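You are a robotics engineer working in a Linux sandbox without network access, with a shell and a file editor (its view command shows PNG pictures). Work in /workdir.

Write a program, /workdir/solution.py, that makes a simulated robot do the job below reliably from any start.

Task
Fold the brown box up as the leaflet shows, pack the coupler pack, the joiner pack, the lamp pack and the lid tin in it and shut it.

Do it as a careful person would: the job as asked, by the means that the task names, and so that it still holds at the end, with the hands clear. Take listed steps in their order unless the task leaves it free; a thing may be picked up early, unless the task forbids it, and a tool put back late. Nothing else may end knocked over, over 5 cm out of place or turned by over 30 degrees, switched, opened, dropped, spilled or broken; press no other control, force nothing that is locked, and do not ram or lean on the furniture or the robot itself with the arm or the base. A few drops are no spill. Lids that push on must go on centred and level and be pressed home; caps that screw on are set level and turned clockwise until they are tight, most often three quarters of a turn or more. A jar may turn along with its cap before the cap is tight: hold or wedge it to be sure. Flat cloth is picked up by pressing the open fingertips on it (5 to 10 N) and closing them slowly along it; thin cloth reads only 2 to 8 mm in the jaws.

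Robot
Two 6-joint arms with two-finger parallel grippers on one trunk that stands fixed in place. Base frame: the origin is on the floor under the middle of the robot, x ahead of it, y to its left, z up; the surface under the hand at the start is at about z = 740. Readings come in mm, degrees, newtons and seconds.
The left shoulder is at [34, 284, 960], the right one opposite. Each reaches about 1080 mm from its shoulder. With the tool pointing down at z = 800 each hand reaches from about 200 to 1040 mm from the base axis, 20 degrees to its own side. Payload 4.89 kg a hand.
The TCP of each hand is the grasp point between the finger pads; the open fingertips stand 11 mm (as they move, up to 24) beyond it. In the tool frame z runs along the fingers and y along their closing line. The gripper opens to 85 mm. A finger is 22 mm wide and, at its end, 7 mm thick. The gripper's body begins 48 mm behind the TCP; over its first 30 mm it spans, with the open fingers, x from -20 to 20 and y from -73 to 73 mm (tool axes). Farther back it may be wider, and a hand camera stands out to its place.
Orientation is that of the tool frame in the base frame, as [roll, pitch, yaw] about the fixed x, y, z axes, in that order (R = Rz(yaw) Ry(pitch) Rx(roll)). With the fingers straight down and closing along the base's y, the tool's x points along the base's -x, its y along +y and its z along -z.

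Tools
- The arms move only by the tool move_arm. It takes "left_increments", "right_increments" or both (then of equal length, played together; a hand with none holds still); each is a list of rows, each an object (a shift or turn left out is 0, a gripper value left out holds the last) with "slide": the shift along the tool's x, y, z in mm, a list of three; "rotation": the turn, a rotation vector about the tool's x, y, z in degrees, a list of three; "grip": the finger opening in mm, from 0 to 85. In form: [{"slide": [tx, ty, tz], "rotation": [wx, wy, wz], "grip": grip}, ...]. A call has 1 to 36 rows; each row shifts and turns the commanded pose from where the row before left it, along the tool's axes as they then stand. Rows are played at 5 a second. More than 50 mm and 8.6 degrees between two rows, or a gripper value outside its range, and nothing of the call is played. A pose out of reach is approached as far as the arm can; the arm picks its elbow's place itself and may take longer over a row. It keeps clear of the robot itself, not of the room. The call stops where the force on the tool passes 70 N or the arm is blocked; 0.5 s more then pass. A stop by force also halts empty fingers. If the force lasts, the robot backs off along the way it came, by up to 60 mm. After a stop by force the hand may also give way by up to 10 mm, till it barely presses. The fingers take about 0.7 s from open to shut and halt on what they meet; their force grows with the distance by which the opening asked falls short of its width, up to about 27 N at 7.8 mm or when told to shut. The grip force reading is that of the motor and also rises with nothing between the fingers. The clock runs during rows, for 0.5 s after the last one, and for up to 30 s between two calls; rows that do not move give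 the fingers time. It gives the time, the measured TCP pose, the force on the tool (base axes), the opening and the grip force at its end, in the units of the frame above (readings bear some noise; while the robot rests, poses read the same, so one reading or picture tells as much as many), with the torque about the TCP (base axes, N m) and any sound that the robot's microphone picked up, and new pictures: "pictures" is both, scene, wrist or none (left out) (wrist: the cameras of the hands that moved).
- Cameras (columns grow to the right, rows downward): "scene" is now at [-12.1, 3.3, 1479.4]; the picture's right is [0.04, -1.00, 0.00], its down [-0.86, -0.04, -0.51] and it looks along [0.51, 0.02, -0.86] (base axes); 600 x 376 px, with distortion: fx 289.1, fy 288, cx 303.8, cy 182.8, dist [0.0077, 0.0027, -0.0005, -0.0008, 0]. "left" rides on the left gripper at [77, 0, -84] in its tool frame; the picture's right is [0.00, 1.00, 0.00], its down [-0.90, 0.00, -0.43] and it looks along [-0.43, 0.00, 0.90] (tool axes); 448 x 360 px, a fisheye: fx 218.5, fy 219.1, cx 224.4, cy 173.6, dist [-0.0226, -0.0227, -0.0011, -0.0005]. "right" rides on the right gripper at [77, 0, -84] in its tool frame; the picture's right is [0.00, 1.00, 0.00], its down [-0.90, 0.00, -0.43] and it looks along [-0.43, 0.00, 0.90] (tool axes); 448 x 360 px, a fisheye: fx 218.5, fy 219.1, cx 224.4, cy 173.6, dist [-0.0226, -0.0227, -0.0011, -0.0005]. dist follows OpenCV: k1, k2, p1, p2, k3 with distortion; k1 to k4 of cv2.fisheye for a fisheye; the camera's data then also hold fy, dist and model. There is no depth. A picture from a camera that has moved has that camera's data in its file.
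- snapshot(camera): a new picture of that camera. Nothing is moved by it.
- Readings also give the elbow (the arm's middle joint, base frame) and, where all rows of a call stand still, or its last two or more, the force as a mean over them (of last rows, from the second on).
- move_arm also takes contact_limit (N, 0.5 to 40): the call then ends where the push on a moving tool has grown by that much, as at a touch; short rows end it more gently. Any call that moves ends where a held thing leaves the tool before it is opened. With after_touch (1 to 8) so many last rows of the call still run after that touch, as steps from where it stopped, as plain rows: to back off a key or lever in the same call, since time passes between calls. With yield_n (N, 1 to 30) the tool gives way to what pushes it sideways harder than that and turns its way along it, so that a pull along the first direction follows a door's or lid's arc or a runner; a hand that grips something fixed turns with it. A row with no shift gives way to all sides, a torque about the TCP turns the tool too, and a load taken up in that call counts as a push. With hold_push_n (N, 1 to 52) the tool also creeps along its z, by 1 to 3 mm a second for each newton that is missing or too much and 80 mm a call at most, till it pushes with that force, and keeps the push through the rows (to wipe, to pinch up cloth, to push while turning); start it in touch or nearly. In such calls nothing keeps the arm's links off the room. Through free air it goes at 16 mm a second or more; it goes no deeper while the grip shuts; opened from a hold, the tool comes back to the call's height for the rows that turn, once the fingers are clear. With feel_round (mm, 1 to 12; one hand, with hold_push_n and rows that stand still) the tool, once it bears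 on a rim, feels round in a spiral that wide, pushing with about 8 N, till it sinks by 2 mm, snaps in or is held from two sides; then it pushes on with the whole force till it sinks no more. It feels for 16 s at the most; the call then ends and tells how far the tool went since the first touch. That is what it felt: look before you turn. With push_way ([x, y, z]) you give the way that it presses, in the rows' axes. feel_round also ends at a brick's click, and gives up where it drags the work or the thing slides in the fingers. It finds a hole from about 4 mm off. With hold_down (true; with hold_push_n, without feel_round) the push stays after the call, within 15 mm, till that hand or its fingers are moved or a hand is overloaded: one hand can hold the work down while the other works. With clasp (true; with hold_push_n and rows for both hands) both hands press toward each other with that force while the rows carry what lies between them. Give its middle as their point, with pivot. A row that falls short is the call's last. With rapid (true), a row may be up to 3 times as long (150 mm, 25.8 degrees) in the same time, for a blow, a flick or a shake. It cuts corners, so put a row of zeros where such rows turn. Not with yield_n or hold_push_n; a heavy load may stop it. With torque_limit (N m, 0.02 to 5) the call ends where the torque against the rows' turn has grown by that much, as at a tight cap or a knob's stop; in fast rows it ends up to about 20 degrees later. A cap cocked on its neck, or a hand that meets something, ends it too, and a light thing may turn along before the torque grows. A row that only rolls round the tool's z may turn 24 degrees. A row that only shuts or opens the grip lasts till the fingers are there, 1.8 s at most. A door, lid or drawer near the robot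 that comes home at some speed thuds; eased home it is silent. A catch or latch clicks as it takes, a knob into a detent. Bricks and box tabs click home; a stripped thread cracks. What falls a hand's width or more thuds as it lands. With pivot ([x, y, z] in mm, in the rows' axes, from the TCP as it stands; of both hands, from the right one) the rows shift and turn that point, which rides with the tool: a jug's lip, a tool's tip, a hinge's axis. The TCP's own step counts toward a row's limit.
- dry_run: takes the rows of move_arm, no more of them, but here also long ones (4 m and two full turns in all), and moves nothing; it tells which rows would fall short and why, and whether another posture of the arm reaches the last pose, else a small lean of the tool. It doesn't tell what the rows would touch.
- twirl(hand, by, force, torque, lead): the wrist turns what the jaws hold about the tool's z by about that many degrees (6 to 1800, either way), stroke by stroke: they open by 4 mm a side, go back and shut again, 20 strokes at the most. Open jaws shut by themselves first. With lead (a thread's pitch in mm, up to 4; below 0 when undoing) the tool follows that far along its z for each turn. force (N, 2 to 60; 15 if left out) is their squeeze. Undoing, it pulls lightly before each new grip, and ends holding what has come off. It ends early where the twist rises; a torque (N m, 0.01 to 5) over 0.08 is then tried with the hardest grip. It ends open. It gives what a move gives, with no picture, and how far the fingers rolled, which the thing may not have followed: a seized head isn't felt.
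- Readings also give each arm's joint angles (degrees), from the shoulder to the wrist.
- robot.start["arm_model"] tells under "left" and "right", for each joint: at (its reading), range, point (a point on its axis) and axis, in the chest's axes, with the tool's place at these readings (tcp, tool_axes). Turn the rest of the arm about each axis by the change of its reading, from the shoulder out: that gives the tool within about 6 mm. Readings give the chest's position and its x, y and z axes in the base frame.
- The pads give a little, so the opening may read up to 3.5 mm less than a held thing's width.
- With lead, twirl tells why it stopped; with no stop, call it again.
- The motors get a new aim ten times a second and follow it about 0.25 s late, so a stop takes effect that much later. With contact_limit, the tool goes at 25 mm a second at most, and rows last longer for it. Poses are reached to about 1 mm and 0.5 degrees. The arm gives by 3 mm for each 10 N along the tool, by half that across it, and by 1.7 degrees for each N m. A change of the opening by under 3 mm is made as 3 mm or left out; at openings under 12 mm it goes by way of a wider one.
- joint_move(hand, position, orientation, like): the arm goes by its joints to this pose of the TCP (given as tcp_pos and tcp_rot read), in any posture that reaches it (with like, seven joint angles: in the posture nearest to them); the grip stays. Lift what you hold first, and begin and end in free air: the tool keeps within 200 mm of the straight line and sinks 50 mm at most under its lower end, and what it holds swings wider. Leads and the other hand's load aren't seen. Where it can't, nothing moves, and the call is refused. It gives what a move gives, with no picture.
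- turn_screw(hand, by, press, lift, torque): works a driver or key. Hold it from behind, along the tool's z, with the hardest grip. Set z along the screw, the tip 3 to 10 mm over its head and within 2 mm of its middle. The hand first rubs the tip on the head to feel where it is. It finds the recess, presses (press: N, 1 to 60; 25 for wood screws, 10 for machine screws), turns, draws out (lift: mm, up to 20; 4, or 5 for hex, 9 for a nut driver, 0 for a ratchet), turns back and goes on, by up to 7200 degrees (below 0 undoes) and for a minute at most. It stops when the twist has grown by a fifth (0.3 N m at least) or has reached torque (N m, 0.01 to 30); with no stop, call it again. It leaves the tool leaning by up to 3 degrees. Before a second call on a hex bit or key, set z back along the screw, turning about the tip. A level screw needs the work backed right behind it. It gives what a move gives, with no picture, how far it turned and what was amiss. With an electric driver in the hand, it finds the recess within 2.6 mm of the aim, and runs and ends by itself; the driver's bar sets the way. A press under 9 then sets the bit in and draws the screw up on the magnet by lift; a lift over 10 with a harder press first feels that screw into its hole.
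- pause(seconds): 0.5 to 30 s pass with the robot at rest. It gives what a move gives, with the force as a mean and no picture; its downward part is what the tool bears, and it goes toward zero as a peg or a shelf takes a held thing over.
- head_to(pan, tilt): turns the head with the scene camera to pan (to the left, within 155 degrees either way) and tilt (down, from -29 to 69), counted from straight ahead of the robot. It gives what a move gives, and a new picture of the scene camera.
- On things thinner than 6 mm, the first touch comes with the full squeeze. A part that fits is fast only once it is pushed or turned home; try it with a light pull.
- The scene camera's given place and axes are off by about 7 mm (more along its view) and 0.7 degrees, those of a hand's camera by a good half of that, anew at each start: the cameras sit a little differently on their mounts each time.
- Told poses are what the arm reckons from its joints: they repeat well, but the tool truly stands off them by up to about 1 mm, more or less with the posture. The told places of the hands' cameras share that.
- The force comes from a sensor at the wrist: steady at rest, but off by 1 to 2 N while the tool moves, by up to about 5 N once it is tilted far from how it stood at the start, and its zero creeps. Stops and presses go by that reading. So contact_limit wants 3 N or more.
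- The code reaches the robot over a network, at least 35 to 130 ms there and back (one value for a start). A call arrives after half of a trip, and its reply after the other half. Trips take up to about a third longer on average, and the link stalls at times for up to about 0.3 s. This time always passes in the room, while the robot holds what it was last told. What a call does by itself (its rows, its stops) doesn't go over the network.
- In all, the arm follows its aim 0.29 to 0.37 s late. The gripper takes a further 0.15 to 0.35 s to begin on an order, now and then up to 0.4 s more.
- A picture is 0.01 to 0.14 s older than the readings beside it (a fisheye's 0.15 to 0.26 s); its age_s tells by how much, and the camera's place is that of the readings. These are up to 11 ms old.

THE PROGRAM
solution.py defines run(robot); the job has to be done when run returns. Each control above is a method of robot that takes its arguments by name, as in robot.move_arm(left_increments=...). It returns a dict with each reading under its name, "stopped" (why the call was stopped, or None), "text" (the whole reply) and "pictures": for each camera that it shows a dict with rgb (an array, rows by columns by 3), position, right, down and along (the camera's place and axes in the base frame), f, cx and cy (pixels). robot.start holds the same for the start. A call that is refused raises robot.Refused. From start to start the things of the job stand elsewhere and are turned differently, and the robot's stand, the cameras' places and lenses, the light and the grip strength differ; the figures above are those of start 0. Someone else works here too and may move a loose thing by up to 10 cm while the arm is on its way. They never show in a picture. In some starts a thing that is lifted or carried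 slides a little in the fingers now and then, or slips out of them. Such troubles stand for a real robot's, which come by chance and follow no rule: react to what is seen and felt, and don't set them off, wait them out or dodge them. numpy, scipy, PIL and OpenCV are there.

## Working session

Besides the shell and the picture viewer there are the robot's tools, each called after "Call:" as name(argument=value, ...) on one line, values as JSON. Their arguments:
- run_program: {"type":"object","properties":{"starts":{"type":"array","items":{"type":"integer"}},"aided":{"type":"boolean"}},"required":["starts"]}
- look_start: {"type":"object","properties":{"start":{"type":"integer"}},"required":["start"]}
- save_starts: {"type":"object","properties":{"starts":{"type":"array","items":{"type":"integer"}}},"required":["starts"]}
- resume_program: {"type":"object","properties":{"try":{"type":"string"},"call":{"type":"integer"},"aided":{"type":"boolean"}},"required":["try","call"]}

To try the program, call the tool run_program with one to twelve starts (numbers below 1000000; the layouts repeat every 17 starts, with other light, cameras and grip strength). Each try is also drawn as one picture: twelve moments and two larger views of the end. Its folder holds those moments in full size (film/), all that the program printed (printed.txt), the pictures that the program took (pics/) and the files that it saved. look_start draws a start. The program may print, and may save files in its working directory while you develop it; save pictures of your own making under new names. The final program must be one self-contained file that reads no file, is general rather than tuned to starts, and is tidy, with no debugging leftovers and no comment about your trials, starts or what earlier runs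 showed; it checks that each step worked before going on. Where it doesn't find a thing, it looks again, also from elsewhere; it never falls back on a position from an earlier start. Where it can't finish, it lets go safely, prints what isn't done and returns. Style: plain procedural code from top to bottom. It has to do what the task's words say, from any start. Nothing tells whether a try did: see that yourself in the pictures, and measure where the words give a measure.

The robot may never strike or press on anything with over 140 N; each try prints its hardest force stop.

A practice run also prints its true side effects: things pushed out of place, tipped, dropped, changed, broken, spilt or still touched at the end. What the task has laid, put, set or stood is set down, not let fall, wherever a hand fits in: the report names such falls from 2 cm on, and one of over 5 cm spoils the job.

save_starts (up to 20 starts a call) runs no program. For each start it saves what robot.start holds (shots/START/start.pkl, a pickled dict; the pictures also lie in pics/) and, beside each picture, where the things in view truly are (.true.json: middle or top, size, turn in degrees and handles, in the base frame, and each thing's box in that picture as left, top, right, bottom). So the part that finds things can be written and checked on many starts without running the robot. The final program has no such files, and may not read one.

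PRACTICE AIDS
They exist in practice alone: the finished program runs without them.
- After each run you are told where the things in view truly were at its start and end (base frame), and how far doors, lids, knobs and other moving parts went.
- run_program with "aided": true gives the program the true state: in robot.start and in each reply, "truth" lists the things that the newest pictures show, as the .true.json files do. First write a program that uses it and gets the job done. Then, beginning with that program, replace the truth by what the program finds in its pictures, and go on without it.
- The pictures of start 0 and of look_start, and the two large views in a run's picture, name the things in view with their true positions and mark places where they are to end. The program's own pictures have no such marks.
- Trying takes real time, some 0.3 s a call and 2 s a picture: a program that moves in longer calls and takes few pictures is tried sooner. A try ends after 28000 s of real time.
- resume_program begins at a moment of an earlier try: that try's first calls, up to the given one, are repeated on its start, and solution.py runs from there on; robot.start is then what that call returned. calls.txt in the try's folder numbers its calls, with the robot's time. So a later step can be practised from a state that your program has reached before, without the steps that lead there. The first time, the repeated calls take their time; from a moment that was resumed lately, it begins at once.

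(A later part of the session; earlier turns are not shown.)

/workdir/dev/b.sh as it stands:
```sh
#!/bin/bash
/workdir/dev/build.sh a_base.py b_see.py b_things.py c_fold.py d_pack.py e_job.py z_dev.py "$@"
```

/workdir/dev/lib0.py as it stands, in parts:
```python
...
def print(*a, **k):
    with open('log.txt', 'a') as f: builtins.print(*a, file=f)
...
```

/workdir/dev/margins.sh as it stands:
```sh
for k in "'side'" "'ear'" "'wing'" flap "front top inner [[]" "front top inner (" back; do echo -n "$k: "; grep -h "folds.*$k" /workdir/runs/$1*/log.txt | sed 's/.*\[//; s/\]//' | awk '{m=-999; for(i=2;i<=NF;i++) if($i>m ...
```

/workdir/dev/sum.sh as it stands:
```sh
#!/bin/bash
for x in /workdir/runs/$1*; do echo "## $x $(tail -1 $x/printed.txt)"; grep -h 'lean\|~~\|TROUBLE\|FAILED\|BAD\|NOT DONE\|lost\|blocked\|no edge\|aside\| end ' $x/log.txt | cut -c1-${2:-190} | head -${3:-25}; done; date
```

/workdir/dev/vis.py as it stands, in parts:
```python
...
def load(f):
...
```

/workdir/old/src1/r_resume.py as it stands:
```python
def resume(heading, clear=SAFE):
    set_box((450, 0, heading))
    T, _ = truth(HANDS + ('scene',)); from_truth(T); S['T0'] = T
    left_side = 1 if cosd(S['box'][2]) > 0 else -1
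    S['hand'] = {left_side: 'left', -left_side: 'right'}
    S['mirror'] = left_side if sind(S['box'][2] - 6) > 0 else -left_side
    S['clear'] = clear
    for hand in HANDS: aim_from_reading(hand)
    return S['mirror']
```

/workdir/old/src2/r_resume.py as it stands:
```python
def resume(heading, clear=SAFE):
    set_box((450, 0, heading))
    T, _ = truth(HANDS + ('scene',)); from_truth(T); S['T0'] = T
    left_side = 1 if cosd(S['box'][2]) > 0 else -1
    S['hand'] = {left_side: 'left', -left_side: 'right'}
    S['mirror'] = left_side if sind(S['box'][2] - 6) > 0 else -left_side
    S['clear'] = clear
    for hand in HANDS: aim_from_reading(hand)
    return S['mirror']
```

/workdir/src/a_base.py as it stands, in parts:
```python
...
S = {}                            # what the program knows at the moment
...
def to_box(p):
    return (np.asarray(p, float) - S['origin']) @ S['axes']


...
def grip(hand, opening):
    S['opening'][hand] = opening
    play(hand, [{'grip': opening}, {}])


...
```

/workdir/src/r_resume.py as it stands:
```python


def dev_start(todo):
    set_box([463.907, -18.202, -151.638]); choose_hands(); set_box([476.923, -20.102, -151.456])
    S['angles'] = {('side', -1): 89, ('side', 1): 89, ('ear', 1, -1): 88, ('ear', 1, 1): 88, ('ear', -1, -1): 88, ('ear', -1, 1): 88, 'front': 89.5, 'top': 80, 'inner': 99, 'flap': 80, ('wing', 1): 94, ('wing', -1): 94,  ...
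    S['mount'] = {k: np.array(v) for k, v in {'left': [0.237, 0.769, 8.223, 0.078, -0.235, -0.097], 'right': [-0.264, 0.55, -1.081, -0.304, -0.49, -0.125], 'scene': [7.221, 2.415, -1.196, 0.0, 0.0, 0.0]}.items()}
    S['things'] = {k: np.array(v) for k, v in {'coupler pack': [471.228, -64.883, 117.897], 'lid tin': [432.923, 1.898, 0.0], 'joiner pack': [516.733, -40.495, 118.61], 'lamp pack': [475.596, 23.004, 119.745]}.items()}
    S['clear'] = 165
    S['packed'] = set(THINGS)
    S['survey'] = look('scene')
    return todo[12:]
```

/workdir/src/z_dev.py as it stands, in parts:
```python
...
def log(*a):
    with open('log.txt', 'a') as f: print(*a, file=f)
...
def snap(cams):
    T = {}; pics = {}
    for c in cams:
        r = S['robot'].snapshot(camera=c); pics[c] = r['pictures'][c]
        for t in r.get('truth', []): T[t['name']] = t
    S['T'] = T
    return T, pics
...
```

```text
truly, at the start (base frame, mm): brown box middle [393.0, -2.0, 741.0], turned -85.0 degrees; coupler pack middle [357.0, 201.0, 749.0], turned 136.0 degrees; brown box inside top [395.0, -2.0, 743.0], turned -85.0 degrees; joiner pack middle [483.0, 210.0, 749.0], turned 92.0 degrees; lamp pack middle [462.0, -188.0, 749.0], turned 21.0 degrees; lid tin middle [265.0, -228.0, 749.0], turned -75.0 degrees; box leaflet middle [771.0, 74.0, 873.0], turned -87.0 degrees; brown box right lid wing middle [562.0, -93.0, 741.0], turned to 0.0 degrees (shut 90.0, open 0.0); brown box right back ear middle [483.0, -110.0, 741.0], turned to 0.0 degrees (shut 90.0, open 0.0); brown box left lid wing middle [546.0, 113.0, 741.0], turned to 0.0 degrees (shut 90.0, open 0.0); brown box right side middle [403.0, -116.0, 741.0], turned to 0.0 degrees (shut 90.0, open 0.0); brown box lid flap middle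 [623.0, 16.0, 741.0], turned to 0.0 degrees (shut 90.0, open 0.0); brown box left back ear middle [465.0, 118.0, 741.0], turned to 0.0 degrees (shut 90.0, open 0.0); brown box lid middle [551.0, 10.0, 741.0], turned to -0.0 degrees (shut 90.0, open 0.0); brown box back wall middle [475.0, 4.0, 741.0], turned to -0.0 degrees (shut 90.0, open 0.0); folded red t-shirt middle [340.0, -437.0, 771.0], turned 1.0 degrees
truly, at the end (base frame, mm): brown box inside top [400.0, -2.0, 743.0], turned -86.0 degrees; folded red t-shirt middle [340.0, -437.0, 771.0], turned 1.0 degrees; folded red t-shirt middle [347.0, -428.0, 750.0], turned -1.0 degrees; brown box right side middle [405.0, -93.0, 764.0], turned to 89.8 degrees (shut 90.0, open 0.0); brown box left side middle [391.0, 89.0, 764.0], turned to 89.8 degrees (shut 90.0, open 0.0); brown box lid middle [405.0, -2.0, 786.0], turned to 93.5 degrees (shut 90.0, open 0.0); brown box wall top middle [342.0, -6.0, 787.0], turned to 75.1 degrees (shut 90.0, open 0.0); brown box lid flap middle [350.0, -6.0, 767.0], turned to 86.2 degrees (shut 90.0, open 0.0); brown box inner wall middle [346.0, -6.0, 766.0], turned to 103.7 degrees (shut 90.0, open 0.0); brown box front wall middle [339.0, -6.0, 764.0], turned to 89.6 degrees (shut 90.0, open 0.0); brown box back wall middle [458.0, 2.0, 764.0], turned to 87.3 degrees (shut 90.0, open 0.0); box leaflet middle [771.0, 74.0, 873.0], turned -87.0 degrees
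truly, parts that move: brown box right lid wing turns from 90 (shut) to 0 (open) degrees: 0 at the start, 0 to 167.8 on the way, 96.1 at the end; brown box right back ear turns from 90 (shut) to 0 (open) degrees: 0 at the start, -3 to 154.1 on the way, 89.4 at the end; brown box left lid wing turns from 90 (shut) to 0 (open) degrees: 0 at the start, 0 to 166.9 on the way, 95.5 at the end; brown box right side turns from 90 (shut) to 0 (open) degrees: 0 at the start, 0 to 135.9 on the way, 89.8 at the end; brown box lid flap turns from 90 (shut) to 0 (open) degrees: 0 at the start, 0 to 136.4 on the way, 86.2 at the end; brown box left back ear turns from 90 (shut) to 0 (open) degrees: 0 at the start, -4.1 to 155.5 on the way, 88.5 at the end; brown box lid turns from 90 (shut) to 0 (open) degrees: -0 at the start, -0.2 to 95.5 on the way, 93.5 at the end; brown box back wall turns from 90 (shut) to 0 (open) degrees: -0 at the start, -0.3 to 90.6 on the way, 87.3 at the end
The box is folded, packed and shut.

start 40: the program ran to its end; ended at 892 s after 518 calls; force stops 0; side effects: none; picture: runs/064_start40/film.png
truly, at the start (base frame, mm): brown box middle [373.0, 15.0, 741.0], turned -82.0 degrees; coupler pack middle [275.0, 220.0, 749.0], turned 107.0 degrees; brown box inside top [374.0, 15.0, 743.0], turned -82.0 degrees; joiner pack middle [404.0, 230.0, 749.0], turned -24.0 degrees; lamp pack middle [445.0, -226.0, 749.0], turned 45.0 degrees; lid tin middle [339.0, -219.0, 749.0], turned 46.0 degrees; brown box left lid wing middle [518.0, 139.0, 741.0], turned to 0.0 degrees (shut 90.0, open 0.0); brown box left back ear middle [438.0, 138.0, 741.0], turned to 0.0 degrees (shut 90.0, open 0.0); brown box lid middle [529.0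, 36.0, 741.0], turned to -0.0 degrees (shut 90.0, open 0.0); brown box lid flap middle [601.0, 46.0, 741.0], turned to 0.0 degrees (shut 90.0, open 0.0); brown box back wall middle [454.0, 26.0, 741.0], turned to -0.0 degrees (shut 90.0, open 0.0); brown box left side middle [357.0, 128.0, 741.0], turned to 0.0 degrees (shut 90.0, open 0.0); box leaflet middle [781.0, 36.0, 873.0], turned -100.0 degrees; red t-shirt middle [734.0, -550.0, 743.0], its own corners (two of the hem, then the upper outer ends) [[474.0, -368.0, 742.0], [474.0, -732.0, 745.0], [861.0, -824.0, 745.0], [861.0, -276.0, 743.0]], the middle of its top edge [958.0, -550.0, 742.0], 100% lying open; brown box right lid wing middle [546.0, -66.0, 741.0], turned to 0.0 degrees (shut 90.0, open 0.0); brown box left front ear middle [274.0, 116.0, 741.0], turned to -0.0 degrees (shut 90.0, open 0.0)
truly, at the end (base frame, mm): brown box inside top [379.0, 16.0, 743.0], turned -82.0 degrees; folded red t-shirt middle [340.0, -437.0, 771.0], turned 1.0 degrees; brown box right side middle [390.0, -75.0, 764.0], turned to 89.6 degrees (shut 90.0, open 0.0); brown box left side middle [364.0, 106.0, 764.0], turned to 89.6 degrees (shut 90.0, open 0.0); folded red t-shirt middle [347.0, -428.0, 750.0], turned -1.0 degrees; brown box lid middle [384.0, 16.0, 786.0], turned to 93.5 degrees (shut 90.0, open 0.0); brown box wall top middle [321.0, 7.0, 787.0], turned to 80.8 degrees (shut 90.0, open 0.0); brown box back wall middle [436.0, 24.0, 764.0], turned to 87.3 degrees (shut 90.0, open 0.0); brown box lid flap middle [330.0, 8.0, 767.0], turned to 86.1 degrees (shut 90.0, open 0.0); brown box inner wall middle [325.0, 8.0, 765.0], turned to 98.2 degrees (shut 90.0, open 0.0); brown box front wall middle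 [318.0, 7.0, 764.0], turned to 89.4 degrees (shut 90.0, open 0.0)
truly, parts that move: brown box left lid wing turns from 90 (shut) to 0 (open) degrees: 0 at the start, 0 to 165.6 on the way, 94.7 at the end; brown box left back ear turns from 90 (shut) to 0 (open) degrees: 0 at the start, -4.3 to 153.8 on the way, 89.4 at the end; brown box lid turns from 90 (shut) to 0 (open) degrees: -0 at the start, -0.2 to 94.3 on the way, 93.5 at the end; brown box lid flap turns from 90 (shut) to 0 (open) degrees: 0 at the start, 0 to 135.4 on the way, 86.1 at the end; brown box back wall turns from 90 (shut) to 0 (open) degrees: -0 at the start, -0.2 to 90.6 on the way, 87.3 at the end; brown box left side turns from 90 (shut) to 0 (open) degrees: 0 at the start, 0 to 136.5 on the way, 89.6 at the end; brown box right lid wing turns from 90 (shut) to 0 (open) degrees: 0 at the start, 0 to 165.9 on the way, 94.8 at the end; brown box left front ear turns from 90 (shut) to 0 (open) degrees: -0 at the start, -4.3 to 154.1 on the way, 89.6 at the end
The box is folded, packed and shut.

start 42: the program ran to its end; ended at 901 s after 516 calls; force stops 0; side effects: none; picture: runs/064_start42/film.png
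truly, at the start (base frame, mm): brown box middle [454.0, -80.0, 741.0], turned -103.0 degrees; coupler pack middle [350.0, 120.0, 749.0], turned -113.0 degrees; brown box inside top [455.0, -81.0, 743.0], turned -103.0 degrees; joiner pack middle [466.0, 138.0, 749.0], turned -170.0 degrees; lamp pack middle [443.0, -296.0, 749.0], turned -169.0 degrees; lid tin middle [358.0, -246.0, 749.0], turned 76.0 degrees; brown box left lid wing middle [634.0, -16.0, 741.0], turned to 0.0 degrees (shut 90.0, open 0.0); brown box left back ear middle [559.0, 12.0, 741.0], turned to 0.0 degrees (shut 90.0, open 0.0); brown box left side middle [480.0, 31.0, 741.0], turned to 0.0 degrees (shut 90.0, open 0.0); folded red t-shirt middle [390.0, -537.0, 771.0], turned 1.0 degrees; brown box right lid wing middle [587.0, -217.0, 741.0], turned to 0.0 degrees (shut 90.0, open 0.0); folded red t-shirt middle [397.0, -527.0, 750.0], turned -1.0 degrees; brown box right back ear middle [507.0, -209.0, 741.0], turned to 0.0 degrees (shut 90.0, open 0.0); box leaflet middle [867.0, -92.0, 873.0], turned -84.0 degrees; brown box lid middle [608.0, -116.0, 741.0], turned to -0.0 degrees (shut 90.0, open 0.0); brown box back wall middle [533.0, -99.0, 741.0], turned to -0.0 degrees (shut 90.0, open 0.0)
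truly, at the end (base frame, mm): folded red t-shirt middle [390.0, -537.0, 771.0], turned 1.0 degrees; brown box right side middle [434.0, -168.0, 764.0], turned to 89.7 degrees (shut 90.0, open 0.0); brown box left side middle [477.0, 10.0, 764.0], turned to 89.7 degrees (shut 90.0, open 0.0); folded red t-shirt middle [397.0, -527.0, 750.0], turned -1.0 degrees; brown box wall top middle [401.0, -66.0, 787.0], turned to 77.3 degrees (shut 90.0, open 0.0); brown box lid middle [462.0, -81.0, 785.0], turned to 94.1 degrees (shut 90.0, open 0.0); brown box inner wall middle [405.0, -67.0, 766.0], turned to 101.5 degrees (shut 90.0, open 0.0); brown box front wall middle [398.0, -65.0, 764.0], turned to 89.5 degrees (shut 90.0, open 0.0); brown box lid flap middle [409.0, -68.0, 766.0], turned to 85.5 degrees (shut 90.0, open 0.0); brown box back wall middle [514.0, -94.0, 764.0], turned to 87.3 degrees (shut 90.0, open 0.0)
truly, parts that move: brown box left lid wing turns from 90 (shut) to 0 (open) degrees: 0 at the start, 0 to 165.1 on the way, 94.5 at the end; brown box left back ear turns from 90 (shut) to 0 (open) degrees: 0 at the start, -3.4 to 155.4 on the way, 88.5 at the end; brown box left side turns from 90 (shut) to 0 (open) degrees: 0 at the start, 0 to 136.1 on the way, 89.7 at the end; brown box right lid wing turns from 90 (shut) to 0 (open) degrees: 0 at the start, 0 to 166.1 on the way, 95.1 at the end; brown box right back ear turns from 90 (shut) to 0 (open) degrees: 0 at the start, -2.8 to 156.4 on the way, 89.4 at the end; brown box lid turns from 90 (shut) to 0 (open) degrees: -0 at the start, -0.2 to 94.7 on the way, 94.1 at the end; brown box back wall turns from 90 (shut) to 0 (open) degrees: -0 at the start, -0.3 to 90.6 on the way, 87.3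 at the end; brown box right side turns from 90 (shut) to 0 (open) degrees: 0 at the start, 0 to 135.8 on the way, 89.7 at the end
The box is folded, packed and shut.

start 43: the program ran to its end; ended at 888 s after 522 calls; force stops 0; side effects: none; picture: runs/064_start43/film.png
truly, at the start (base frame, mm): brown box middle [493.0, 78.0, 741.0], turned -58.0 degrees; coupler pack middle [516.0, 302.0, 749.0], turned 99.0 degrees; brown box inside top [495.0, 79.0, 743.0], turned -58.0 degrees; joiner pack middle [447.0, 383.0, 749.0], turned -31.0 degrees; lamp pack middle [595.0, -121.0, 749.0], turned 53.0 degrees; lid tin middle [376.0, -123.0, 749.0], turned 47.0 degrees; brown box right front ear middle [482.0, -64.0, 741.0], turned to -0.0 degrees (shut 90.0, open 0.0); brown box right side middle [554.0, -19.0, 741.0], turned to 0.0 degrees (shut 90.0, open 0.0); brown box right back ear middle [622.0, 24.0, 741.0], turned to 0.0 degrees (shut 90.0, open 0.0); folded red t-shirt middle [440.0, -337.0, 771.0], turned 1.0 degrees; folded red t-shirt middle [447.0, -328.0, 750.0], turned -1.0 degrees; brown box front wall middle [424.0, 34.0, 741.0], turned to -0.0 degrees (shut 90.0, open 0.0); brown box wall top middle [402.0, 21.0, 741.0], turned to -0.0 degrees (shut 90.0, open 0.0); brown box left lid wing middle [575.0, 251.0, 741.0], turned to 0.0 degrees (shut 90.0, open 0.0); brown box left back ear middle [502.0, 217.0, 741.0], turned to 0.0 degrees (shut 90.0, open 0.0); brown box inner wall middle [380.0, 7.0, 741.0], turned to -0.0 degrees (shut 90.0, open 0.0)
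truly, at the end (base frame, mm): folded red t-shirt middle [440.0, -337.0, 771.0], turned 1.0 degrees; folded red t-shirt middle [447.0, -328.0, 750.0], turned -1.0 degrees; brown box left lid wing middle [454.0, 150.0, 769.0], turned to 94.1 degrees (shut 90.0, open 0.0); brown box left side middle [447.0, 152.0, 764.0], turned to 89.6 degrees (shut 90.0, open 0.0); brown box right side middle [546.0, -2.0, 764.0], turned to 89.6 degrees (shut 90.0, open 0.0); brown box wall top middle [449.0, 45.0, 787.0], turned to 77.0 degrees (shut 90.0, open 0.0); brown box front wall middle [447.0, 43.0, 764.0], turned to 89.5 degrees (shut 90.0, open 0.0); brown box inner wall middle [452.0, 47.0, 766.0], turned to 101.9 degrees (shut 90.0, open 0.0); brown box lid flap middle [456.0, 50.0, 766.0], turned to 86.0 degrees (shut 90.0, open 0.0); brown box back wall middle [547.0, 108.0, 764.0], turned to 87.3 degrees (shut 90.0, open 0.0); brown box lid middle [502.0, 79.0, 786.0], turned to 93.7 degrees (shut 90.0, open 0.0)
truly, parts that move: brown box right front ear turns from 90 (shut) to 0 (open) degrees: -0 at the start, -3.4 to 153.7 on the way, 89.6 at the end; brown box right side turns from 90 (shut) to 0 (open) degrees: 0 at the start, 0 to 136.1 on the way, 89.6 at the end; brown box right back ear turns from 90 (shut) to 0 (open) degrees: 0 at the start, -3.4 to 154.9 on the way, 88.2 at the end; brown box front wall turns from 90 (shut) to 0 (open) degrees: -0 at the start, -0.1 to 90.6 on the way, 89.5 at the end; brown box wall top turns from 90 (shut) to 0 (open) degrees: -0 at the start, -0 to 79.5 on the way, 77 at the end; brown box left lid wing turns from 90 (shut) to 0 (open) degrees: 0 at the start, 0 to 164.4 on the way, 94.1 at the end; brown box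 left back ear turns from 90 (shut) to 0 (open) degrees: 0 at the start, -2 to 154.2 on the way, 89.4 at the end; brown box inner wall turns from 90 (shut) to 0 (open) degrees: -0 at the start, -0 to 145.1 on the way, 101.9 at the end
The box is folded, packed and shut.

start 44: the program ran to its end; ended at 967 s after 550 calls; force stops 0; side effects: none; picture: runs/064_start44/film.png
truly, at the start (base frame, mm): brown box middle [409.0, 80.0, 741.0], turned -76.0 degrees; coupler pack middle [311.0, 306.0, 749.0], turned -118.0 degrees; brown box inside top [411.0, 80.0, 743.0], turned -76.0 degrees; joiner pack middle [524.0, 302.0, 749.0], turned 81.0 degrees; lamp pack middle [505.0, -134.0, 749.0], turned 114.0 degrees; lid tin middle [371.0, -184.0, 749.0], turned 79.0 degrees; brown box right back ear middle [515.0, -12.0, 741.0], turned to 0.0 degrees (shut 90.0, open 0.0); brown box right lid wing middle [590.0, 17.0, 741.0], turned to 0.0 degrees (shut 90.0, open 0.0); brown box right side middle [436.0, -31.0, 741.0], turned to 0.0 degrees (shut 90.0, open 0.0); brown box left back ear middle [462.0, 210.0, 741.0], turned to 0.0 degrees (shut 90.0, open 0.0); brown box left lid wing middle [542.0, 218.0, 741.0], turned to 0.0 degrees (shut 90.0, open 0.0); brown box left side middle [383.0, 191.0, 741.0], turned to 0.0 degrees (shut 90.0, open 0.0); brown box right front ear middle [354.0, -51.0, 741.0], turned to -0.0 degrees (shut 90.0, open 0.0); folded red t-shirt middle [390.0, -387.0, 771.0], turned 1.0 degrees; brown box lid middle [563.0, 117.0, 741.0], turned to -0.0 degrees (shut 90.0, open 0.0); brown box back wall middle [489.0, 99.0, 741.0], turned to -0.0 degrees (shut 90.0, open 0.0)
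truly, at the end (base frame, mm): brown box inside top [416.0, 81.0, 743.0], turned -76.0 degrees; folded red t-shirt middle [390.0, -387.0, 771.0], turned 1.0 degrees; brown box left side middle [393.0, 170.0, 764.0], turned to 89.7 degrees (shut 90.0, open 0.0); brown box right side middle [436.0, -9.0, 764.0], turned to 89.7 degrees (shut 90.0, open 0.0); folded red t-shirt middle [397.0, -378.0, 750.0], turned -1.0 degrees; brown box wall top middle [360.0, 67.0, 787.0], turned to 78.6 degrees (shut 90.0, open 0.0); brown box lid middle [421.0, 82.0, 786.0], turned to 93.7 degrees (shut 90.0, open 0.0); brown box inner wall middle [364.0, 68.0, 766.0], turned to 100.3 degrees (shut 90.0, open 0.0); brown box lid flap middle [368.0, 69.0, 766.0], turned to 85.9 degrees (shut 90.0, open 0.0); brown box front wall middle [357.0, 66.0, 764.0], turned to 89.5 degrees (shut 90.0, open 0.0); brown box back wall middle [473.0, 95.0, 764.0], turned to 87.3 degrees (shut 90.0, open 0.0)
truly, parts that move: brown box right back ear turns from 90 (shut) to 0 (open) degrees: 0 at the start, -2.1 to 155.7 on the way, 88.8 at the end; brown box right lid wing turns from 90 (shut) to 0 (open) degrees: 0 at the start, 0 to 164.5 on the way, 94.3 at the end; brown box right side turns from 90 (shut) to 0 (open) degrees: 0 at the start, 0 to 135.4 on the way, 89.7 at the end; brown box left back ear turns from 90 (shut) to 0 (open) degrees: 0 at the start, -3.6 to 153.7 on the way, 89.4 at the end; brown box left lid wing turns from 90 (shut) to 0 (open) degrees: 0 at the start, 0 to 166 on the way, 95.1 at the end; brown box left side turns from 90 (shut) to 0 (open) degrees: 0 at the start, 0 to 136.2 on the way, 89.7 at the end; brown box right front ear turns from 90 (shut) to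 0 (open) degrees: -0 at the start, -2.2 to 154.3 on the way, 89.6 at the end; brown box lid turns from 90 (shut) to 0 (open) degrees: -0 at the start, -0.2 to 94.6 on the way, 93.7 at the end
The box is folded, packed and shut.

start 45: the program ran to its end; ended at 879 s after 530 calls; force stops 0; side effects: none; picture: runs/064_start45/film.png
truly, at the start (base frame, mm): brown box middle [487.0, 105.0, 741.0], turned -85.0 degrees; coupler pack middle [344.0, 282.0, 749.0], turned -179.0 degrees; brown box inside top [489.0, 105.0, 743.0], turned -85.0 degrees; joiner pack middle [515.0, 348.0, 749.0], turned -18.0 degrees; lamp pack middle [560.0, -124.0, 749.0], turned 54.0 degrees; lid tin middle [336.0, -112.0, 749.0], turned -114.0 degrees; brown box right back ear middle [579.0, -1.0, 741.0], turned to 0.0 degrees (shut 90.0, open 0.0); brown box right side middle [498.0, -9.0, 741.0], turned to 0.0 degrees (shut 90.0, open 0.0); brown box right lid wing middle [657.0, 17.0, 741.0], turned to 0.0 degrees (shut 90.0, open 0.0); brown box right front ear middle [414.0, -17.0, 741.0], turned to -0.0 degrees (shut 90.0, open 0.0); brown box back wall middle [569.0, 112.0, 741.0], turned to -0.0 degrees (shut 90.0, open 0.0); brown box lid middle [645.0, 120.0, 741.0], turned to -0.0 degrees (shut 90.0, open 0.0); brown box front wall middle [406.0, 97.0, 741.0], turned to -0.0 degrees (shut 90.0, open 0.0); folded red t-shirt middle [390.0, -337.0, 771.0], turned 1.0 degrees; brown box wall top middle [380.0, 95.0, 741.0], turned to -0.0 degrees (shut 90.0, open 0.0); folded red t-shirt middle [397.0, -328.0, 750.0], turned -1.0 degrees
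truly, at the end (base frame, mm): folded red t-shirt middle [390.0, -337.0, 771.0], turned 1.0 degrees; brown box right side middle [499.0, 15.0, 764.0], turned to 89.6 degrees (shut 90.0, open 0.0); brown box left side middle [484.0, 197.0, 764.0], turned to 89.6 degrees (shut 90.0, open 0.0); folded red t-shirt middle [397.0, -328.0, 750.0], turned -1.0 degrees; brown box wall top middle [436.0, 101.0, 787.0], turned to 76.7 degrees (shut 90.0, open 0.0); brown box lid middle [499.0, 107.0, 786.0], turned to 93.3 degrees (shut 90.0, open 0.0); brown box lid flap middle [444.0, 102.0, 767.0], turned to 86.3 degrees (shut 90.0, open 0.0); brown box inner wall middle [440.0, 102.0, 766.0], turned to 102.1 degrees (shut 90.0, open 0.0); brown box front wall middle [433.0, 101.0, 764.0], turned to 89.5 degrees (shut 90.0, open 0.0); brown box back wall middle [552.0, 111.0, 764.0], turned to 87.2 degrees (shut 90.0, open 0.0)
truly, parts that move: brown box right back ear turns from 90 (shut) to 0 (open) degrees: 0 at the start, -4.2 to 155.3 on the way, 89.4 at the end; brown box right side turns from 90 (shut) to 0 (open) degrees: 0 at the start, 0 to 136.5 on the way, 89.6 at the end; brown box right lid wing turns from 90 (shut) to 0 (open) degrees: 0 at the start, 0 to 166.7 on the way, 95.4 at the end; brown box right front ear turns from 90 (shut) to 0 (open) degrees: -0 at the start, -4.2 to 154.7 on the way, 89.6 at the end; brown box back wall turns from 90 (shut) to 0 (open) degrees: -0 at the start, -0.2 to 90.6 on the way, 87.2 at the end; brown box lid turns from 90 (shut) to 0 (open) degrees: -0 at the start, -0.2 to 94.3 on the way, 93.3 at the end; brown box front wall turns from 90 (shut) to 0 (open) degrees: -0 at the start, -0.1 to 90.6 on the way, 89.5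 at the end; brown box wall top turns from 90 (shut) to 0 (open) degrees: -0 at the start, -0 to 77.4 on the way, 76.7 at the end
The box is folded, packed and shut.

start 46: the program ran to its end; ended at 972 s after 552 calls; force stops 0; side effects: none; picture: runs/064_start46/film.png
truly, at the start (base frame, mm): brown box middle [623.0, -49.0, 741.0], turned -34.0 degrees; coupler pack middle [570.0, 201.0, 749.0], turned -52.0 degrees; brown box inside top [624.0, -48.0, 743.0], turned -34.0 degrees; joiner pack middle [463.0, 87.0, 749.0], turned -5.0 degrees; lamp pack middle [896.0, -49.0, 749.0], turned -171.0 degrees; lid tin middle [816.0, -159.0, 749.0], turned -73.0 degrees; brown box right front ear middle [671.0, -182.0, 741.0], turned to -0.0 degrees (shut 90.0, open 0.0); brown box left lid wing middle [625.0, 142.0, 741.0], turned to 0.0 degrees (shut 90.0, open 0.0); folded red t-shirt middle [903.0, -352.0, 771.0], turned 46.0 degrees; brown box inner wall middle [549.0, -160.0, 741.0], turned to -0.0 degrees (shut 90.0, open 0.0); folded red t-shirt middle [901.0, -340.0, 750.0], turned 44.0 degrees; brown box left back ear middle [573.0, 82.0, 741.0], turned to 0.0 degrees (shut 90.0, open 0.0); brown box wall top middle [563.0, -139.0, 741.0], turned to -0.0 degrees (shut 90.0, open 0.0); brown box right side middle [718.0, -112.0, 741.0], turned to 0.0 degrees (shut 90.0, open 0.0); brown box front wall middle [577.0, -117.0, 741.0], turned to -0.0 degrees (shut 90.0, open 0.0); brown box lid flap middle [750.0, 143.0, 741.0], turned to 0.0 degrees (shut 90.0, open 0.0)
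truly, at the end (base frame, mm): brown box wall top middle [605.0, -100.0, 787.0], turned to 77.8 degrees (shut 90.0, open 0.0); brown box left side middle [559.0, -2.0, 764.0], turned to 89.6 degrees (shut 90.0, open 0.0); brown box front wall middle [603.0, -102.0, 764.0], turned to 89.5 degrees (shut 90.0, open 0.0); brown box inner wall middle [607.0, -96.0, 766.0], turned to 101.1 degrees (shut 90.0, open 0.0); brown box lid flap middle [609.0, -93.0, 767.0], turned to 86.3 degrees (shut 90.0, open 0.0); brown box back wall middle [669.0, -3.0, 764.0], turned to 87.2 degrees (shut 90.0, open 0.0); brown box lid middle [640.0, -47.0, 786.0], turned to 93.3 degrees (shut 90.0, open 0.0); brown box right side middle [712.0, -103.0, 764.0], turned to 89.6 degrees (shut 90.0, open 0.0); folded red t-shirt middle [903.0, -352.0, 771.0], turned 46.0 degrees; box leaflet middle [926.0, 304.0, 873.0], turned -51.0 degrees; folded red t-shirt middle [901.0, -340.0, 750.0], turned 44.0 degrees
truly, parts that move: brown box right front ear turns from 90 (shut) to 0 (open) degrees: -0 at the start, -1.9 to 153 on the way, 89.6 at the end; brown box left lid wing turns from 90 (shut) to 0 (open) degrees: 0 at the start, 0 to 162.4 on the way, 92.8 at the end; brown box inner wall turns from 90 (shut) to 0 (open) degrees: -0 at the start, -0 to 147.7 on the way, 101.1 at the end; brown box left back ear turns from 90 (shut) to 0 (open) degrees: 0 at the start, -0.2 to 153.1 on the way, 89.4 at the end; brown box wall top turns from 90 (shut) to 0 (open) degrees: -0 at the start, -0 to 80.5 on the way, 77.8 at the end; brown box right side turns from 90 (shut) to 0 (open) degrees: 0 at the start, 0 to 135.3 on the way, 89.6 at the end; brown box front wall turns from 90 (shut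) to 0 (open) degrees: -0 at the start, -0.1 to 90.6 on the way, 89.5 at the end; brown box lid flap turns from 90 (shut) to 0 (open) degrees: 0 at the start, -0.1 to 135.2 on the way, 86.3 at the end
The box is folded, packed and shut.

start 47: the program ran to its end; ended at 865 s after 508 calls; force stops 0; side effects: none; picture: runs/064_start47/film.png
truly, at the start (base frame, mm): brown box middle [467.0, -122.0, 741.0], turned -145.0 degrees; coupler pack middle [580.0, 163.0, 749.0], turned -157.0 degrees; brown box inside top [468.0, -123.0, 743.0], turned -145.0 degrees; joiner pack middle [247.0, 160.0, 749.0], turned 75.0 degrees; lamp pack middle [299.0, -277.0, 749.0], turned 92.0 degrees; lid tin middle [266.0, -179.0, 749.0], turned 178.0 degrees; brown box lid flap middle [598.0, -311.0, 741.0], turned to 0.0 degrees (shut 90.0, open 0.0); box leaflet middle [824.0, 11.0, 873.0], turned -82.0 degrees; brown box left front ear middle [513.0, 13.0, 741.0], turned to -0.0 degrees (shut 90.0, open 0.0); brown box lid middle [557.0, -252.0, 741.0], turned to -0.0 degrees (shut 90.0, open 0.0); red t-shirt middle [734.0, -600.0, 743.0], its own corners (two of the hem, then the upper outer ends) [[474.0, -418.0, 742.0], [474.0, -782.0, 745.0], [861.0, -874.0, 745.0], [861.0, -326.0, 743.0]], the middle of its top edge [958.0, -600.0, 742.0], 100% lying open; brown box right lid wing middle [474.0, -313.0, 741.0], turned to 0.0 degrees (shut 90.0, open 0.0); brown box left side middle [561.0, -57.0, 741.0], turned to 0.0 degrees (shut 90.0, open 0.0); brown box left lid wing middle [644.0, -195.0, 741.0], turned to 0.0 degrees (shut 90.0, open 0.0); brown box back wall middle [514.0, -189.0, 741.0], turned to -0.0 degrees (shut 90.0, open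 0.0); brown box inner wall middle [391.0, -12.0, 741.0], turned to 0.0 degrees (shut 90.0, open 0.0)
truly, at the end (base frame, mm): folded red t-shirt middle [340.0, -487.0, 771.0], turned 1.0 degrees; folded red t-shirt middle [347.0, -478.0, 750.0], turned -1.0 degrees; brown box wall top middle [445.0, -74.0, 787.0], turned to 85.5 degrees (shut 90.0, open 0.0); brown box front wall middle [443.0, -71.0, 764.0], turned to 89.4 degrees (shut 90.0, open 0.0); brown box inner wall middle [447.0, -77.0, 765.0], turned to 93.6 degrees (shut 90.0, open 0.0); brown box lid flap middle [449.0, -81.0, 766.0], turned to 85.8 degrees (shut 90.0, open 0.0); brown box right side middle [400.0, -172.0, 764.0], turned to 89.6 degrees (shut 90.0, open 0.0); brown box back wall middle [510.0, -170.0, 764.0], turned to 87.3 degrees (shut 90.0, open 0.0); brown box left side middle [552.0, -69.0, 764.0], turned to 89.6 degrees (shut 90.0, open 0.0); brown box lid middle [480.0, -126.0, 785.0], turned to 93.8 degrees (shut 90.0, open 0.0); red t-shirt middle [734.0, -600.0, 743.0], its own corners (two of the hem, then the upper outer ends) [[474.0, -418.0, 742.0], [474.0, -782.0, 745.0], [861.0, -874.0, 745.0], [861.0, -326.0, 743.0]], the middle of its top edge [958.0, -600.0, 742.0], 100% lying open; box leaflet middle [824.0, 11.0, 873.0], turned -82.0 degrees
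truly, parts that move: brown box lid flap turns from 90 (shut) to 0 (open) degrees: 0 at the start, -0.1 to 134.5 on the way, 85.8 at the end; brown box left front ear turns from 90 (shut) to 0 (open) degrees: -0 at the start, -3 to 153.3 on the way, 89.6 at the end; brown box lid turns from 90 (shut) to 0 (open) degrees: -0 at the start, -0.2 to 93.8 on the way, 93.8 at the end; brown box right lid wing turns from 90 (shut) to 0 (open) degrees: 0 at the start, 0 to 166.3 on the way, 95.1 at the end; brown box left side turns from 90 (shut) to 0 (open) degrees: 0 at the start, 0 to 135.9 on the way, 89.6 at the end; brown box left lid wing turns from 90 (shut) to 0 (open) degrees: 0 at the start, 0 to 166.9 on the way, 95.5 at the end; brown box back wall turns from 90 (shut) to 0 (open) degrees: -0 at the start, -0.3 to 90.6 on the way, 87.3 at the end; brown box inner wall turns from 90 (shut) to 0 (open) degrees: 0 at the start, 0 to 146.2 on the way, 93.6 at the end
The box is folded, packed and shut.

start 48: the program ran to its end; ended at 853 s after 517 calls; force stops 0; side effects: none; picture: runs/064_start48/film.png
truly, at the start (base frame, mm): brown box middle [404.0, 4.0, 741.0], turned -86.0 degrees; coupler pack middle [299.0, 172.0, 749.0], turned 169.0 degrees; brown box inside top [406.0, 4.0, 743.0], turned -86.0 degrees; joiner pack middle [428.0, 241.0, 749.0], turned -81.0 degrees; lamp pack middle [524.0, -182.0, 749.0], turned 54.0 degrees; lid tin middle [389.0, -203.0, 749.0], turned -171.0 degrees; brown box left back ear middle [478.0, 122.0, 741.0], turned to 0.0 degrees (shut 90.0, open 0.0); brown box left lid wing middle [558.0, 117.0, 741.0], turned to 0.0 degrees (shut 90.0, open 0.0); brown box right lid wing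 middle [571.0, -89.0, 741.0], turned to 0.0 degrees (shut 90.0, open 0.0); brown box right back ear middle [492.0, -105.0, 741.0], turned to 0.0 degrees (shut 90.0, open 0.0); brown box left side middle [397.0, 117.0, 741.0], turned to 0.0 degrees (shut 90.0, open 0.0); brown box right side middle [411.0, -110.0, 741.0], turned to 0.0 degrees (shut 90.0, open 0.0); folded red t-shirt middle [340.0, -437.0, 771.0], turned 1.0 degrees; brown box lid middle [562.0, 14.0, 741.0], turned to -0.0 degrees (shut 90.0, open 0.0); brown box back wall middle [486.0, 9.0, 741.0], turned to -0.0 degrees (shut 90.0, open 0.0); folded red t-shirt middle [347.0, -428.0, 750.0], turned -1.0 degrees
truly, at the end (base frame, mm): folded red t-shirt middle [340.0, -437.0, 771.0], turned 1.0 degrees; folded red t-shirt middle [347.0, -428.0, 750.0], turned -1.0 degrees; brown box left side middle [403.0, 94.0, 764.0], turned to 89.7 degrees (shut 90.0, open 0.0); brown box right side middle [414.0, -89.0, 764.0], turned to 89.7 degrees (shut 90.0, open 0.0); brown box lid middle [415.0, 3.0, 786.0], turned to 93.5 degrees (shut 90.0, open 0.0); brown box wall top middle [352.0, -1.0, 787.0], turned to 78.5 degrees (shut 90.0, open 0.0); brown box lid flap middle [361.0, 0.0, 767.0], turned to 86.1 degrees (shut 90.0, open 0.0); brown box inner wall middle [356.0, -1.0, 766.0], turned to 100.4 degrees (shut 90.0, open 0.0); brown box front wall middle [349.0, -1.0, 764.0], turned to 89.5 degrees (shut 90.0, open 0.0); brown box back wall middle [469.0, 6.0, 764.0], turned to 87.3 degrees (shut 90.0, open 0.0)
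truly, parts that move: brown box left back ear turns from 90 (shut) to 0 (open) degrees: 0 at the start, -3.1 to 155 on the way, 89.5 at the end; brown box left lid wing turns from 90 (shut) to 0 (open) degrees: 0 at the start, 0 to 164.6 on the way, 94.1 at the end; brown box right lid wing turns from 90 (shut) to 0 (open) degrees: 0 at the start, 0 to 167.4 on the way, 95.6 at the end; brown box right back ear turns from 90 (shut) to 0 (open) degrees: 0 at the start, -3.8 to 155.7 on the way, 89.4 at the end; brown box left side turns from 90 (shut) to 0 (open) degrees: 0 at the start, 0 to 135.9 on the way, 89.7 at the end; brown box right side turns from 90 (shut) to 0 (open) degrees: 0 at the start, 0 to 136.3 on the way, 89.7 at the end; brown box lid turns from 90 (shut) to 0 (open) degrees: -0 at the start, -0.1 to 94.8 on the way, 93.5 at the end; brown box back wall turns from 90 (shut) to 0 (open) degrees: -0 at the start, -0.2 to 90.6 on the way, 87.3 at the end
The box is folded, packed and shut.
```

```bash
cd /workdir && dev/sum.sh 064 150 | grep -v 'lean\| end ' ; bash dev/margins.sh 064 | cut -c1-260; grep -h 'press clicks\|clicks 2' runs/064*/log.txt | awk '{printf "%s %s %s %s; ", $2,$3,$4,$5} END{print ""}' | cut -c1-900
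```

```text
## /workdir/runs/064_start34 The box is folded, packed and shut.
    find d21 0.67 moved [-1.6 -0.6  0.9] err [-3.3  1.7  0.2] BAD 
    find d25 0.59 moved [0.4 0.8 0. ] err [-0.5  2.8 -0.8] BAD 
## /workdir/runs/064_start37 The box is folded, packed and shut.
## /workdir/runs/064_start38 The box is folded, packed and shut.
## /workdir/runs/064_start39 The box is folded, packed and shut.
    aside coupler pack [-19.1 206.7   3.9] [-12.6 212.    0. ]
## /workdir/runs/064_start40 The box is folded, packed and shut.
    find d41 0.87 moved [ 2.6  1.4 -0.2] err [ 3.  -0.3 -0.6] BAD BW=41 FW=89 IW=98 LBE=88 LLW=95 LS=89 lid=6 flap=80 RBE=89 WT=81
    find d44 0.71 moved [ 0.7 -0.1  0.2] err [ 2.7 -0.5 -0.4] BAD BW=41 FW=89 IW=98 LBE=88 lid=6 flap=80 RBE=89 RLW=95 RS=89 WT=81
## /workdir/runs/064_start42 The box is folded, packed and shut.
## /workdir/runs/064_start43 The box is folded, packed and shut.
    find d30 0.77 moved [-1.4 -0.8  0.2] err [-3.8  0.2 -0. ] BAD IW=101 LBE=88 LS=89 flap=80 RBE=88 RS=89 WT=78
    find d34 0.82 moved [-0.9 -0.7  0.6] err [-3.   0.3  0.2] BAD LBE=88 LLW=94 flap=80 RBE=88 RLW=96 RS=89 WT=77
    find d38 0.77 moved [-1.2 -0.7  0.2] err [-3.9 -0.6  0.4] BAD 
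    find d51 0.74 moved [-2.9 -2.5  0.4] err [-3.6 -0.5  0.5] BAD BW=40 FW=90 IW=102 LBE=88 LS=88 lid=8 RBE=88 RFE=90 RLW=96 RS=88 WT=77
    find d53 0.77 moved [-0.   0.2 -0.1] err [-3.6 -0.3  0.4] BAD FW=90 LBE=88 LLW=94 LS=88 lid=8 flap=80 RS=88 WT=77
    find d55 0.78 moved [ 0.5 -0.4  0.1] err [-3.3 -0.9  0.4] BAD BW=40 FW=90 IW=102 LBE=88 LLW=94 LS=88 RBE=88 RLW=96 RS=88 WT=77
## /workdir/runs/064_start44 The box is folded, packed and shut.
    aside joiner pack [160.  190.8   3.9] [149.7 199.4   0. ]
## /workdir/runs/064_start45 The box is folded, packed and shut.
    find d28 0.54 moved [ 3.1 -2.6  0.5] err [ 1.5 -3.6  1.1] BAD LBE=87 LS=89 RBE=88 RS=89
## /workdir/runs/064_start46 The box is folded, packed and shut.
    aside coupler pack [179.1 189.7   3.7] [172.5 199.7   0. ]
## /workdir/runs/064_start47 The box is folded, packed and shut.
## /workdir/runs/064_start48 The box is folded, packed and shut.
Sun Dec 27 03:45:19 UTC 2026
'side': 29 41 37 29 29 37 37 29 17 34 32 43 41 33 27 34 35 31 32 40 37 38 31 32 35 29 37 36 30 43 32 40 34 34 22 38 28 31 26 42 33 41 32 34 45 39 48 39 37 20 31 39 39 39 19 25 26 33 25 42 
'ear': 14 10 12 10 9 13 10 12 13 8 12 10 9 12 12 10 7 11 14 11 7 13 11 10 16 10 16 15 9 13 9 11 11 15 12 12 14 10 12 15 11 8 12 12 12 8 6 12 
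'wing': 17 20 20 19 22 18 14 21 18 18 21 18 21 16 19 16 19 20 21 20 19 19 17 20 
flap: 31 23 18 34 28 19 24 28 32 17 16 24 
front top inner [[]: 25 26 7 15 19 22 13 15 21 22 16 20 
front top inner (: 29 34 27 40 35 43 22 42 45 20 19 42 
back: -30 -28 22 21 -40 -44 22 21 -44 -43 22 20 -31 -29 16 15 -38 -33 24 23 -47 -46 20 16 -41 -49 41 41 -31 -40 19 16 -23 -34 18 17 -31 -33 26 30 -33 -30 23 23 -29 -36 12 16 
press clicks 0 |; grip 6 clicks 2; press clicks 0 |; grip 9 clicks 2; press clicks 0 |; grip 9 clicks 2; press clicks 0 |; grip 9 clicks 2; press clicks 0 |; grip 9 clicks 2; press clicks 0 |; grip 9 clicks 2; press clicks 0 |; grip 6 clicks 2; press clicks 0 |; grip 9 clicks 2; press clicks 0 |; grip 6 clicks 2; press clicks 0 |; grip 6 clicks 2; press clicks 0 |; grip 9 clicks 2; press clicks 0 |; grip 12 clicks 2; 
```

```bash
cd /workdir && for d in runs/064*; do echo -n "$(basename $d): "; grep -h 'over slot' $d/log.txt | sed 's/.*off \(\[[^]]*\]\) \([A-Z]\).*/\1\2/' | tr -s ' ' | tr '\n' ' '; grep -h 'set down' $d/log.txt | sed 's/.*| . \[\([^]]*\)\].*/\1/' | awk '{printf "%s ", $3}'; python3 - $d <<'EOF'
import sys,glob,pickle,numpy as np
prev={}; out=[]
for f in sorted(glob.glob(sys.argv[1]+'/d*.pkl')):
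    d=pickle.load(open(f,'rb'))
    for n in ('coupler pack','joiner pack','lamp pack','lid tin','brown box'):
        t=d['T'].get(n)
        if t and 'centre' in t:
            c=np.array(t['centre'])
            if n in prev and np.linalg.norm(c-prev[n])>12 and c[2]<751 and prev[n][2]<751: out.append(f"{n[:4]}@{f[-7:-4]}:{np.linalg.norm(c-prev[n]):.0f}")
            prev[n]=c
print(out)
EOF
done
```

```text
064_start34: [ 1.6 -0. ]T [ 0.6 -0.3]T [ 3.9 -1. ]T [0.1 1.1]T 8. 7.9 8. 8.5 ['lamp@032:90']
064_start37: [2. 0.]T [0.3 1.8]T [3.6 0.2]T [2.9 0.7]T 8.3 8.1 8.1 8.2 ['lamp@013:75']
064_start38: [-0.1 -0.2]T [2.9 2. ]T [ 3.1 -0.8]T [3.7 1. ]T 8.8 8. 8.6 8. ['lamp@051:59']
064_start39: [ 0.9 -0.5]T [1.2 1.4]T [ 4. -0.1]T [2.2 1.6]T 6. 8.4 9. 7.1 7.9 []
064_start40: [ 2. -1.3]T [0. 0.3]T [ 3.3 -0.3]T [-0.9 -0.3]T 6.7 7.8 7.8 8.2 []
064_start42: [0.9 0.9]T [-1.7 -0.7]T [2.3 0.5]T [0.6 1.8]T 8.4 11.2 8.8 8.3 []
064_start43: [-3.5 -0.1]T [-1.3 0.2]T [2.2 0.1]T [5.4 0.5]T 8.7 7.9 8. 8.3 ['lid @042:67']
064_start44: [-0.7 -1.7]T [3.4 0.3]T [ 1.4 -0.2]T [1.9 0.2]T 5.2 9.5 7.7 8.4 8.9 ['join@033:12']
064_start45: [-0.4 -0.5]T [-1.8 2.4]T [ 2.6 -1.3]T [1.3 1.1]T 15.3 8.3 8.3 8. ['coup@041:82']
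064_start46: [-1.9 -1.4]T [-0. 1.7]T [3.1 0.7]T [2.6 0.6]T 5.5 8.1 8.3 8.2 9.2 []
064_start47: [ 2.1 -0.3]T [1.3 1.6]T [3.4 0.8]T [1.5 0.8]T 8. 7.5 7. 10.4 []
064_start48: [1.2 0. ]T [1.5 1.2]T [0.8 0.1]T [0.3 0.2]T 8.5 7.8 8.8 8.4 ['lamp@032:55']
```

```bash
cd /workdir && grep -A12 '=== pack' runs/064_start45/log.txt | cut -c1-170; grep -B6 '=== shut' runs/064_start45/log.txt | cut -c1-170; grep -h 'gripped\|over slot\|set down' runs/064_start42/log.txt | cut -c1-110
```

```text
[636] === pack the things 
    coupler pack d40 [-132.   193.4] -6 err [-0.3  1.1] -1 z9
[648] down | l [-132.2  193.6    6.7] F[0.6 0.  1.4] w82 
[651] gripped 62 | l [-132.1  193.7    4.2] F[0.4 0.1 0.4] w53 
    lean left [28.8 -8.4] gap 626
    coupler pack d42 [-170.3  263.3] -6 err [-1.1 -1.4] -1 z9
    lean left [ 45.4 -13.6] gap 626
[669] down | l [-170.1  262.9    8.2] F[-0.2 -0.2  0.8] w80 STOP stopped in row 12 (left hand): the force on the tool changed by as much as was asked; the commanded pose 
[671] gripped 62 | l [-169.5  263.     7.2] F[1.3 0.7 3.5] w64 
    way [-170.6  263.4 -115.   150. ]
    find d43 0.84 moved [ 2.1  1.8 -0.5] err [1.6 0.5 0.6]  BW=41 FW=90 IW=102 LBE=87 LLW=95 LS=88 lid=6 flap=80 RBE=89 WT=77
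[680] over slot, off [-0.4 -0.5] True | l [24.4 33.4 65.8] F[0.6 0.  0.6] w64 
[685] set down | l [25.  33.7 15.3] F[0.4 0.1 0.3] w64 STOP stopped in row 15 (left hand): the force on the tool changed by as much as was asked; the commanded pose now l
    lamp pack d54 [-17. -39.] -90 err [7.1 0.2] -0 z12
    find d55 0.85 moved [-0.2 -0.9 -0.1] err [ 0.9 -1.6  0.5]  IW=102 LBE=87 LLW=95 LS=88 RBE=89 RLW=96 RS=88 WT=77
    coupler pack d56 [25.3 36.5] -89 err [0.8 1.1] 0 z12
    lid tin d56 [ 28.2 -40.9] -5 err [ 1.  -0.6] -0 z12
    joiner pack d56 [-24.6  38.5] -90 err [0.  1.5] 1 z12
    lamp pack d56 [-23.2 -39.2] -88 err [ 0.6 -0.8] 1 z12
[810] === shut the lid 
[687] gripped 62 | l [-150.4  171.7    5.2] F[0.2 0.  0.8] w62 
[695] over slot, off [0.9 0.9] True | l [25.9 35.2 65.6] F[-0.4  1.  -0.3] w62 
[700] set down | l [25.1 34.   8.4] F[-0.   0.9  1.4] w62 STOP stopped in row 17 (left hand): the force on the
[723] gripped 45 | r [ -62.4 -185.3    4.8] F[-0.2 -0.  -0.3] w44 
[730] over slot, off [-1.7 -0.7] True | r [ 27.2 -41.2  64.6] F[ 0.3 -0.8 -0.5] w44 
[735] set down | r [ 29.2 -40.5  11.2] F[0.8 0.3 1.3] w44 STOP stopped in row 16 (right hand): the force on th
[756] gripped 60 | l [-43.7 214.4   5.7] F[0.3 0.2 0. ] w60 
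[764] over slot, off [2.3 0.5] True | l [-19.8  35.6  65.2] F[ 0.1  1.8 -0.7] w60 
[770] set down | l [-21.4  35.3   8.8] F[ 0.2  0.1 -0.1] w60 STOP stopped in row 17 (left hand): the force on 
[794] gripped 52 | r [  33.2 -215.7    5.5] F[ 0.5 -0.3  0.3] w52 
[804] over slot, off [0.6 1.8] True | r [-20.6 -37.7  65.6] F[ 0.9 -0.7 -0.9] w52 
[809] set down | r [-20.1 -39.4   8.3] F[ 0.2 -0.1  0.4] w52 STOP stopped in row 17 (right hand): the force on
```

```bash
cd /workdir && cat > dev/moved.py <<'EOF'
import sys,glob,pickle,numpy as np
for run in sorted(sum([glob.glob('/workdir/runs/'+p+'*') for p in sys.argv[1:]],[])):
    prev={}
    for f in sorted(glob.glob(run+'/d*.pkl'))[7:]:
        d=pickle.load(open(f,'rb')); b=d['box']; a=np.radians(b[2]); R=np.array([[np.cos(a),np.sin(a)],[-np.sin(a),np.cos(a)]])
        for n in ('coupler pack','joiner pack','lamp pack','lid tin','brown box'):
            t=d['T'].get(n)
            if t and 'centre' in t:
                c=np.array(t['centre'])
                if n in prev and np.linalg.norm(c-prev[n][0])>35 and c[2]<751 and prev[n][0][2]<751:
                    print(run[14:], n[:5], f"t={d['t']:.0f}", np.round(R@(prev[n][0][:2]-b[:2])), '->', np.round(R@(c[:2]-b[:2])), 'yaw', round(t['yaw']-prev[n][1]))
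                prev[n]=(c,t['yaw'])
EOF
python3 dev/moved.py 052 055 056 059 060 061 064
```

```text
052_start17 lid t t=159 [ -47. -210.] -> [-104. -191.] yaw 7
052_start24 brown t=204 [0. 0.] -> [-24.  38.] yaw -1
052_start24 joine t=652 [195. 161.] -> [206. 196.] yaw 0
052_start24 joine t=693 [205. 196.] -> [122. 214.] yaw 0
055_start19 coupl t=129 [ -7. 189.] -> [ 73. 181.] yaw 0
055_start19 coupl t=156 [ 73. 181.] -> [ 49. 253.] yaw 0
055_start24 joine t=616 [169. 201.] -> [236. 247.] yaw -2
055_start30 coupl t=639 [-180.  248.] -> [-165.  320.] yaw -1
056_start25 coupl t=287 [-149.  172.] -> [-154.  232.] yaw 2
061_start18 brown t=851 [ 0. -0.] -> [46. 53.] yaw 28
061_start18 brown t=968 [1. 1.] -> [-63.  -8.] yaw 20
064_start34 lamp  t=537 [ 124. -189.] -> [ 214. -190.] yaw 0
064_start37 lamp  t=171 [ -23. -205.] -> [  51. -222.] yaw -3
064_start38 lamp  t=801 [  86. -203.] -> [  27. -199.] yaw 0
064_start43 lid t t=702 [-214. -105.] -> [-163. -147.] yaw -8
064_start45 coupl t=656 [-132.  192.] -> [-169.  265.] yaw 0
064_start48 lamp  t=523 [ 102. -193.] -> [  51. -211.] yaw -3
```

```bash
cd /workdir && cat > src/x.py <<'EOF'


real_carry = carry
DROPS = {'coupler pack': 0.0, 'lid tin': 0.55, 'joiner pack': 1.0, 'lamp pack': 0.75}
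def carry(hand, span, path):
    name = S['carried']
    if name in DROPS and len(path) > 2:
        k = DROPS.pop(name)
        real_carry(hand, span, path[:-1])
        p = np.array(path[-2][0]) * (1 - k) + k * np.array(path[-1][0])
        real_carry(hand, span, [(p, path[-1][1])])
        grip(hand, span + 5); grip(hand, span - 9)
        T, _ = snap(['scene', 'left', 'right']); t = T.get(name)
        log('DROPPED', name, p, to_box(t['centre']) if t else None, t and t.get('size'))
        return real_carry(hand, span, path[-1:])
    return real_carry(hand, span, path)
EOF
grep '=== pack' runs/064_start37/log.txt; t=$(grep '=== pack' runs/064_start37/log.txt | sed 's/\[\([0-9]*\)\].*/\1/'); python3 dev/rs.py 064_start37 $t.5 11 "" x.py
```

```text
[675] === pack the things 
call ['369', '674.9', 's', 'snapshot']
```

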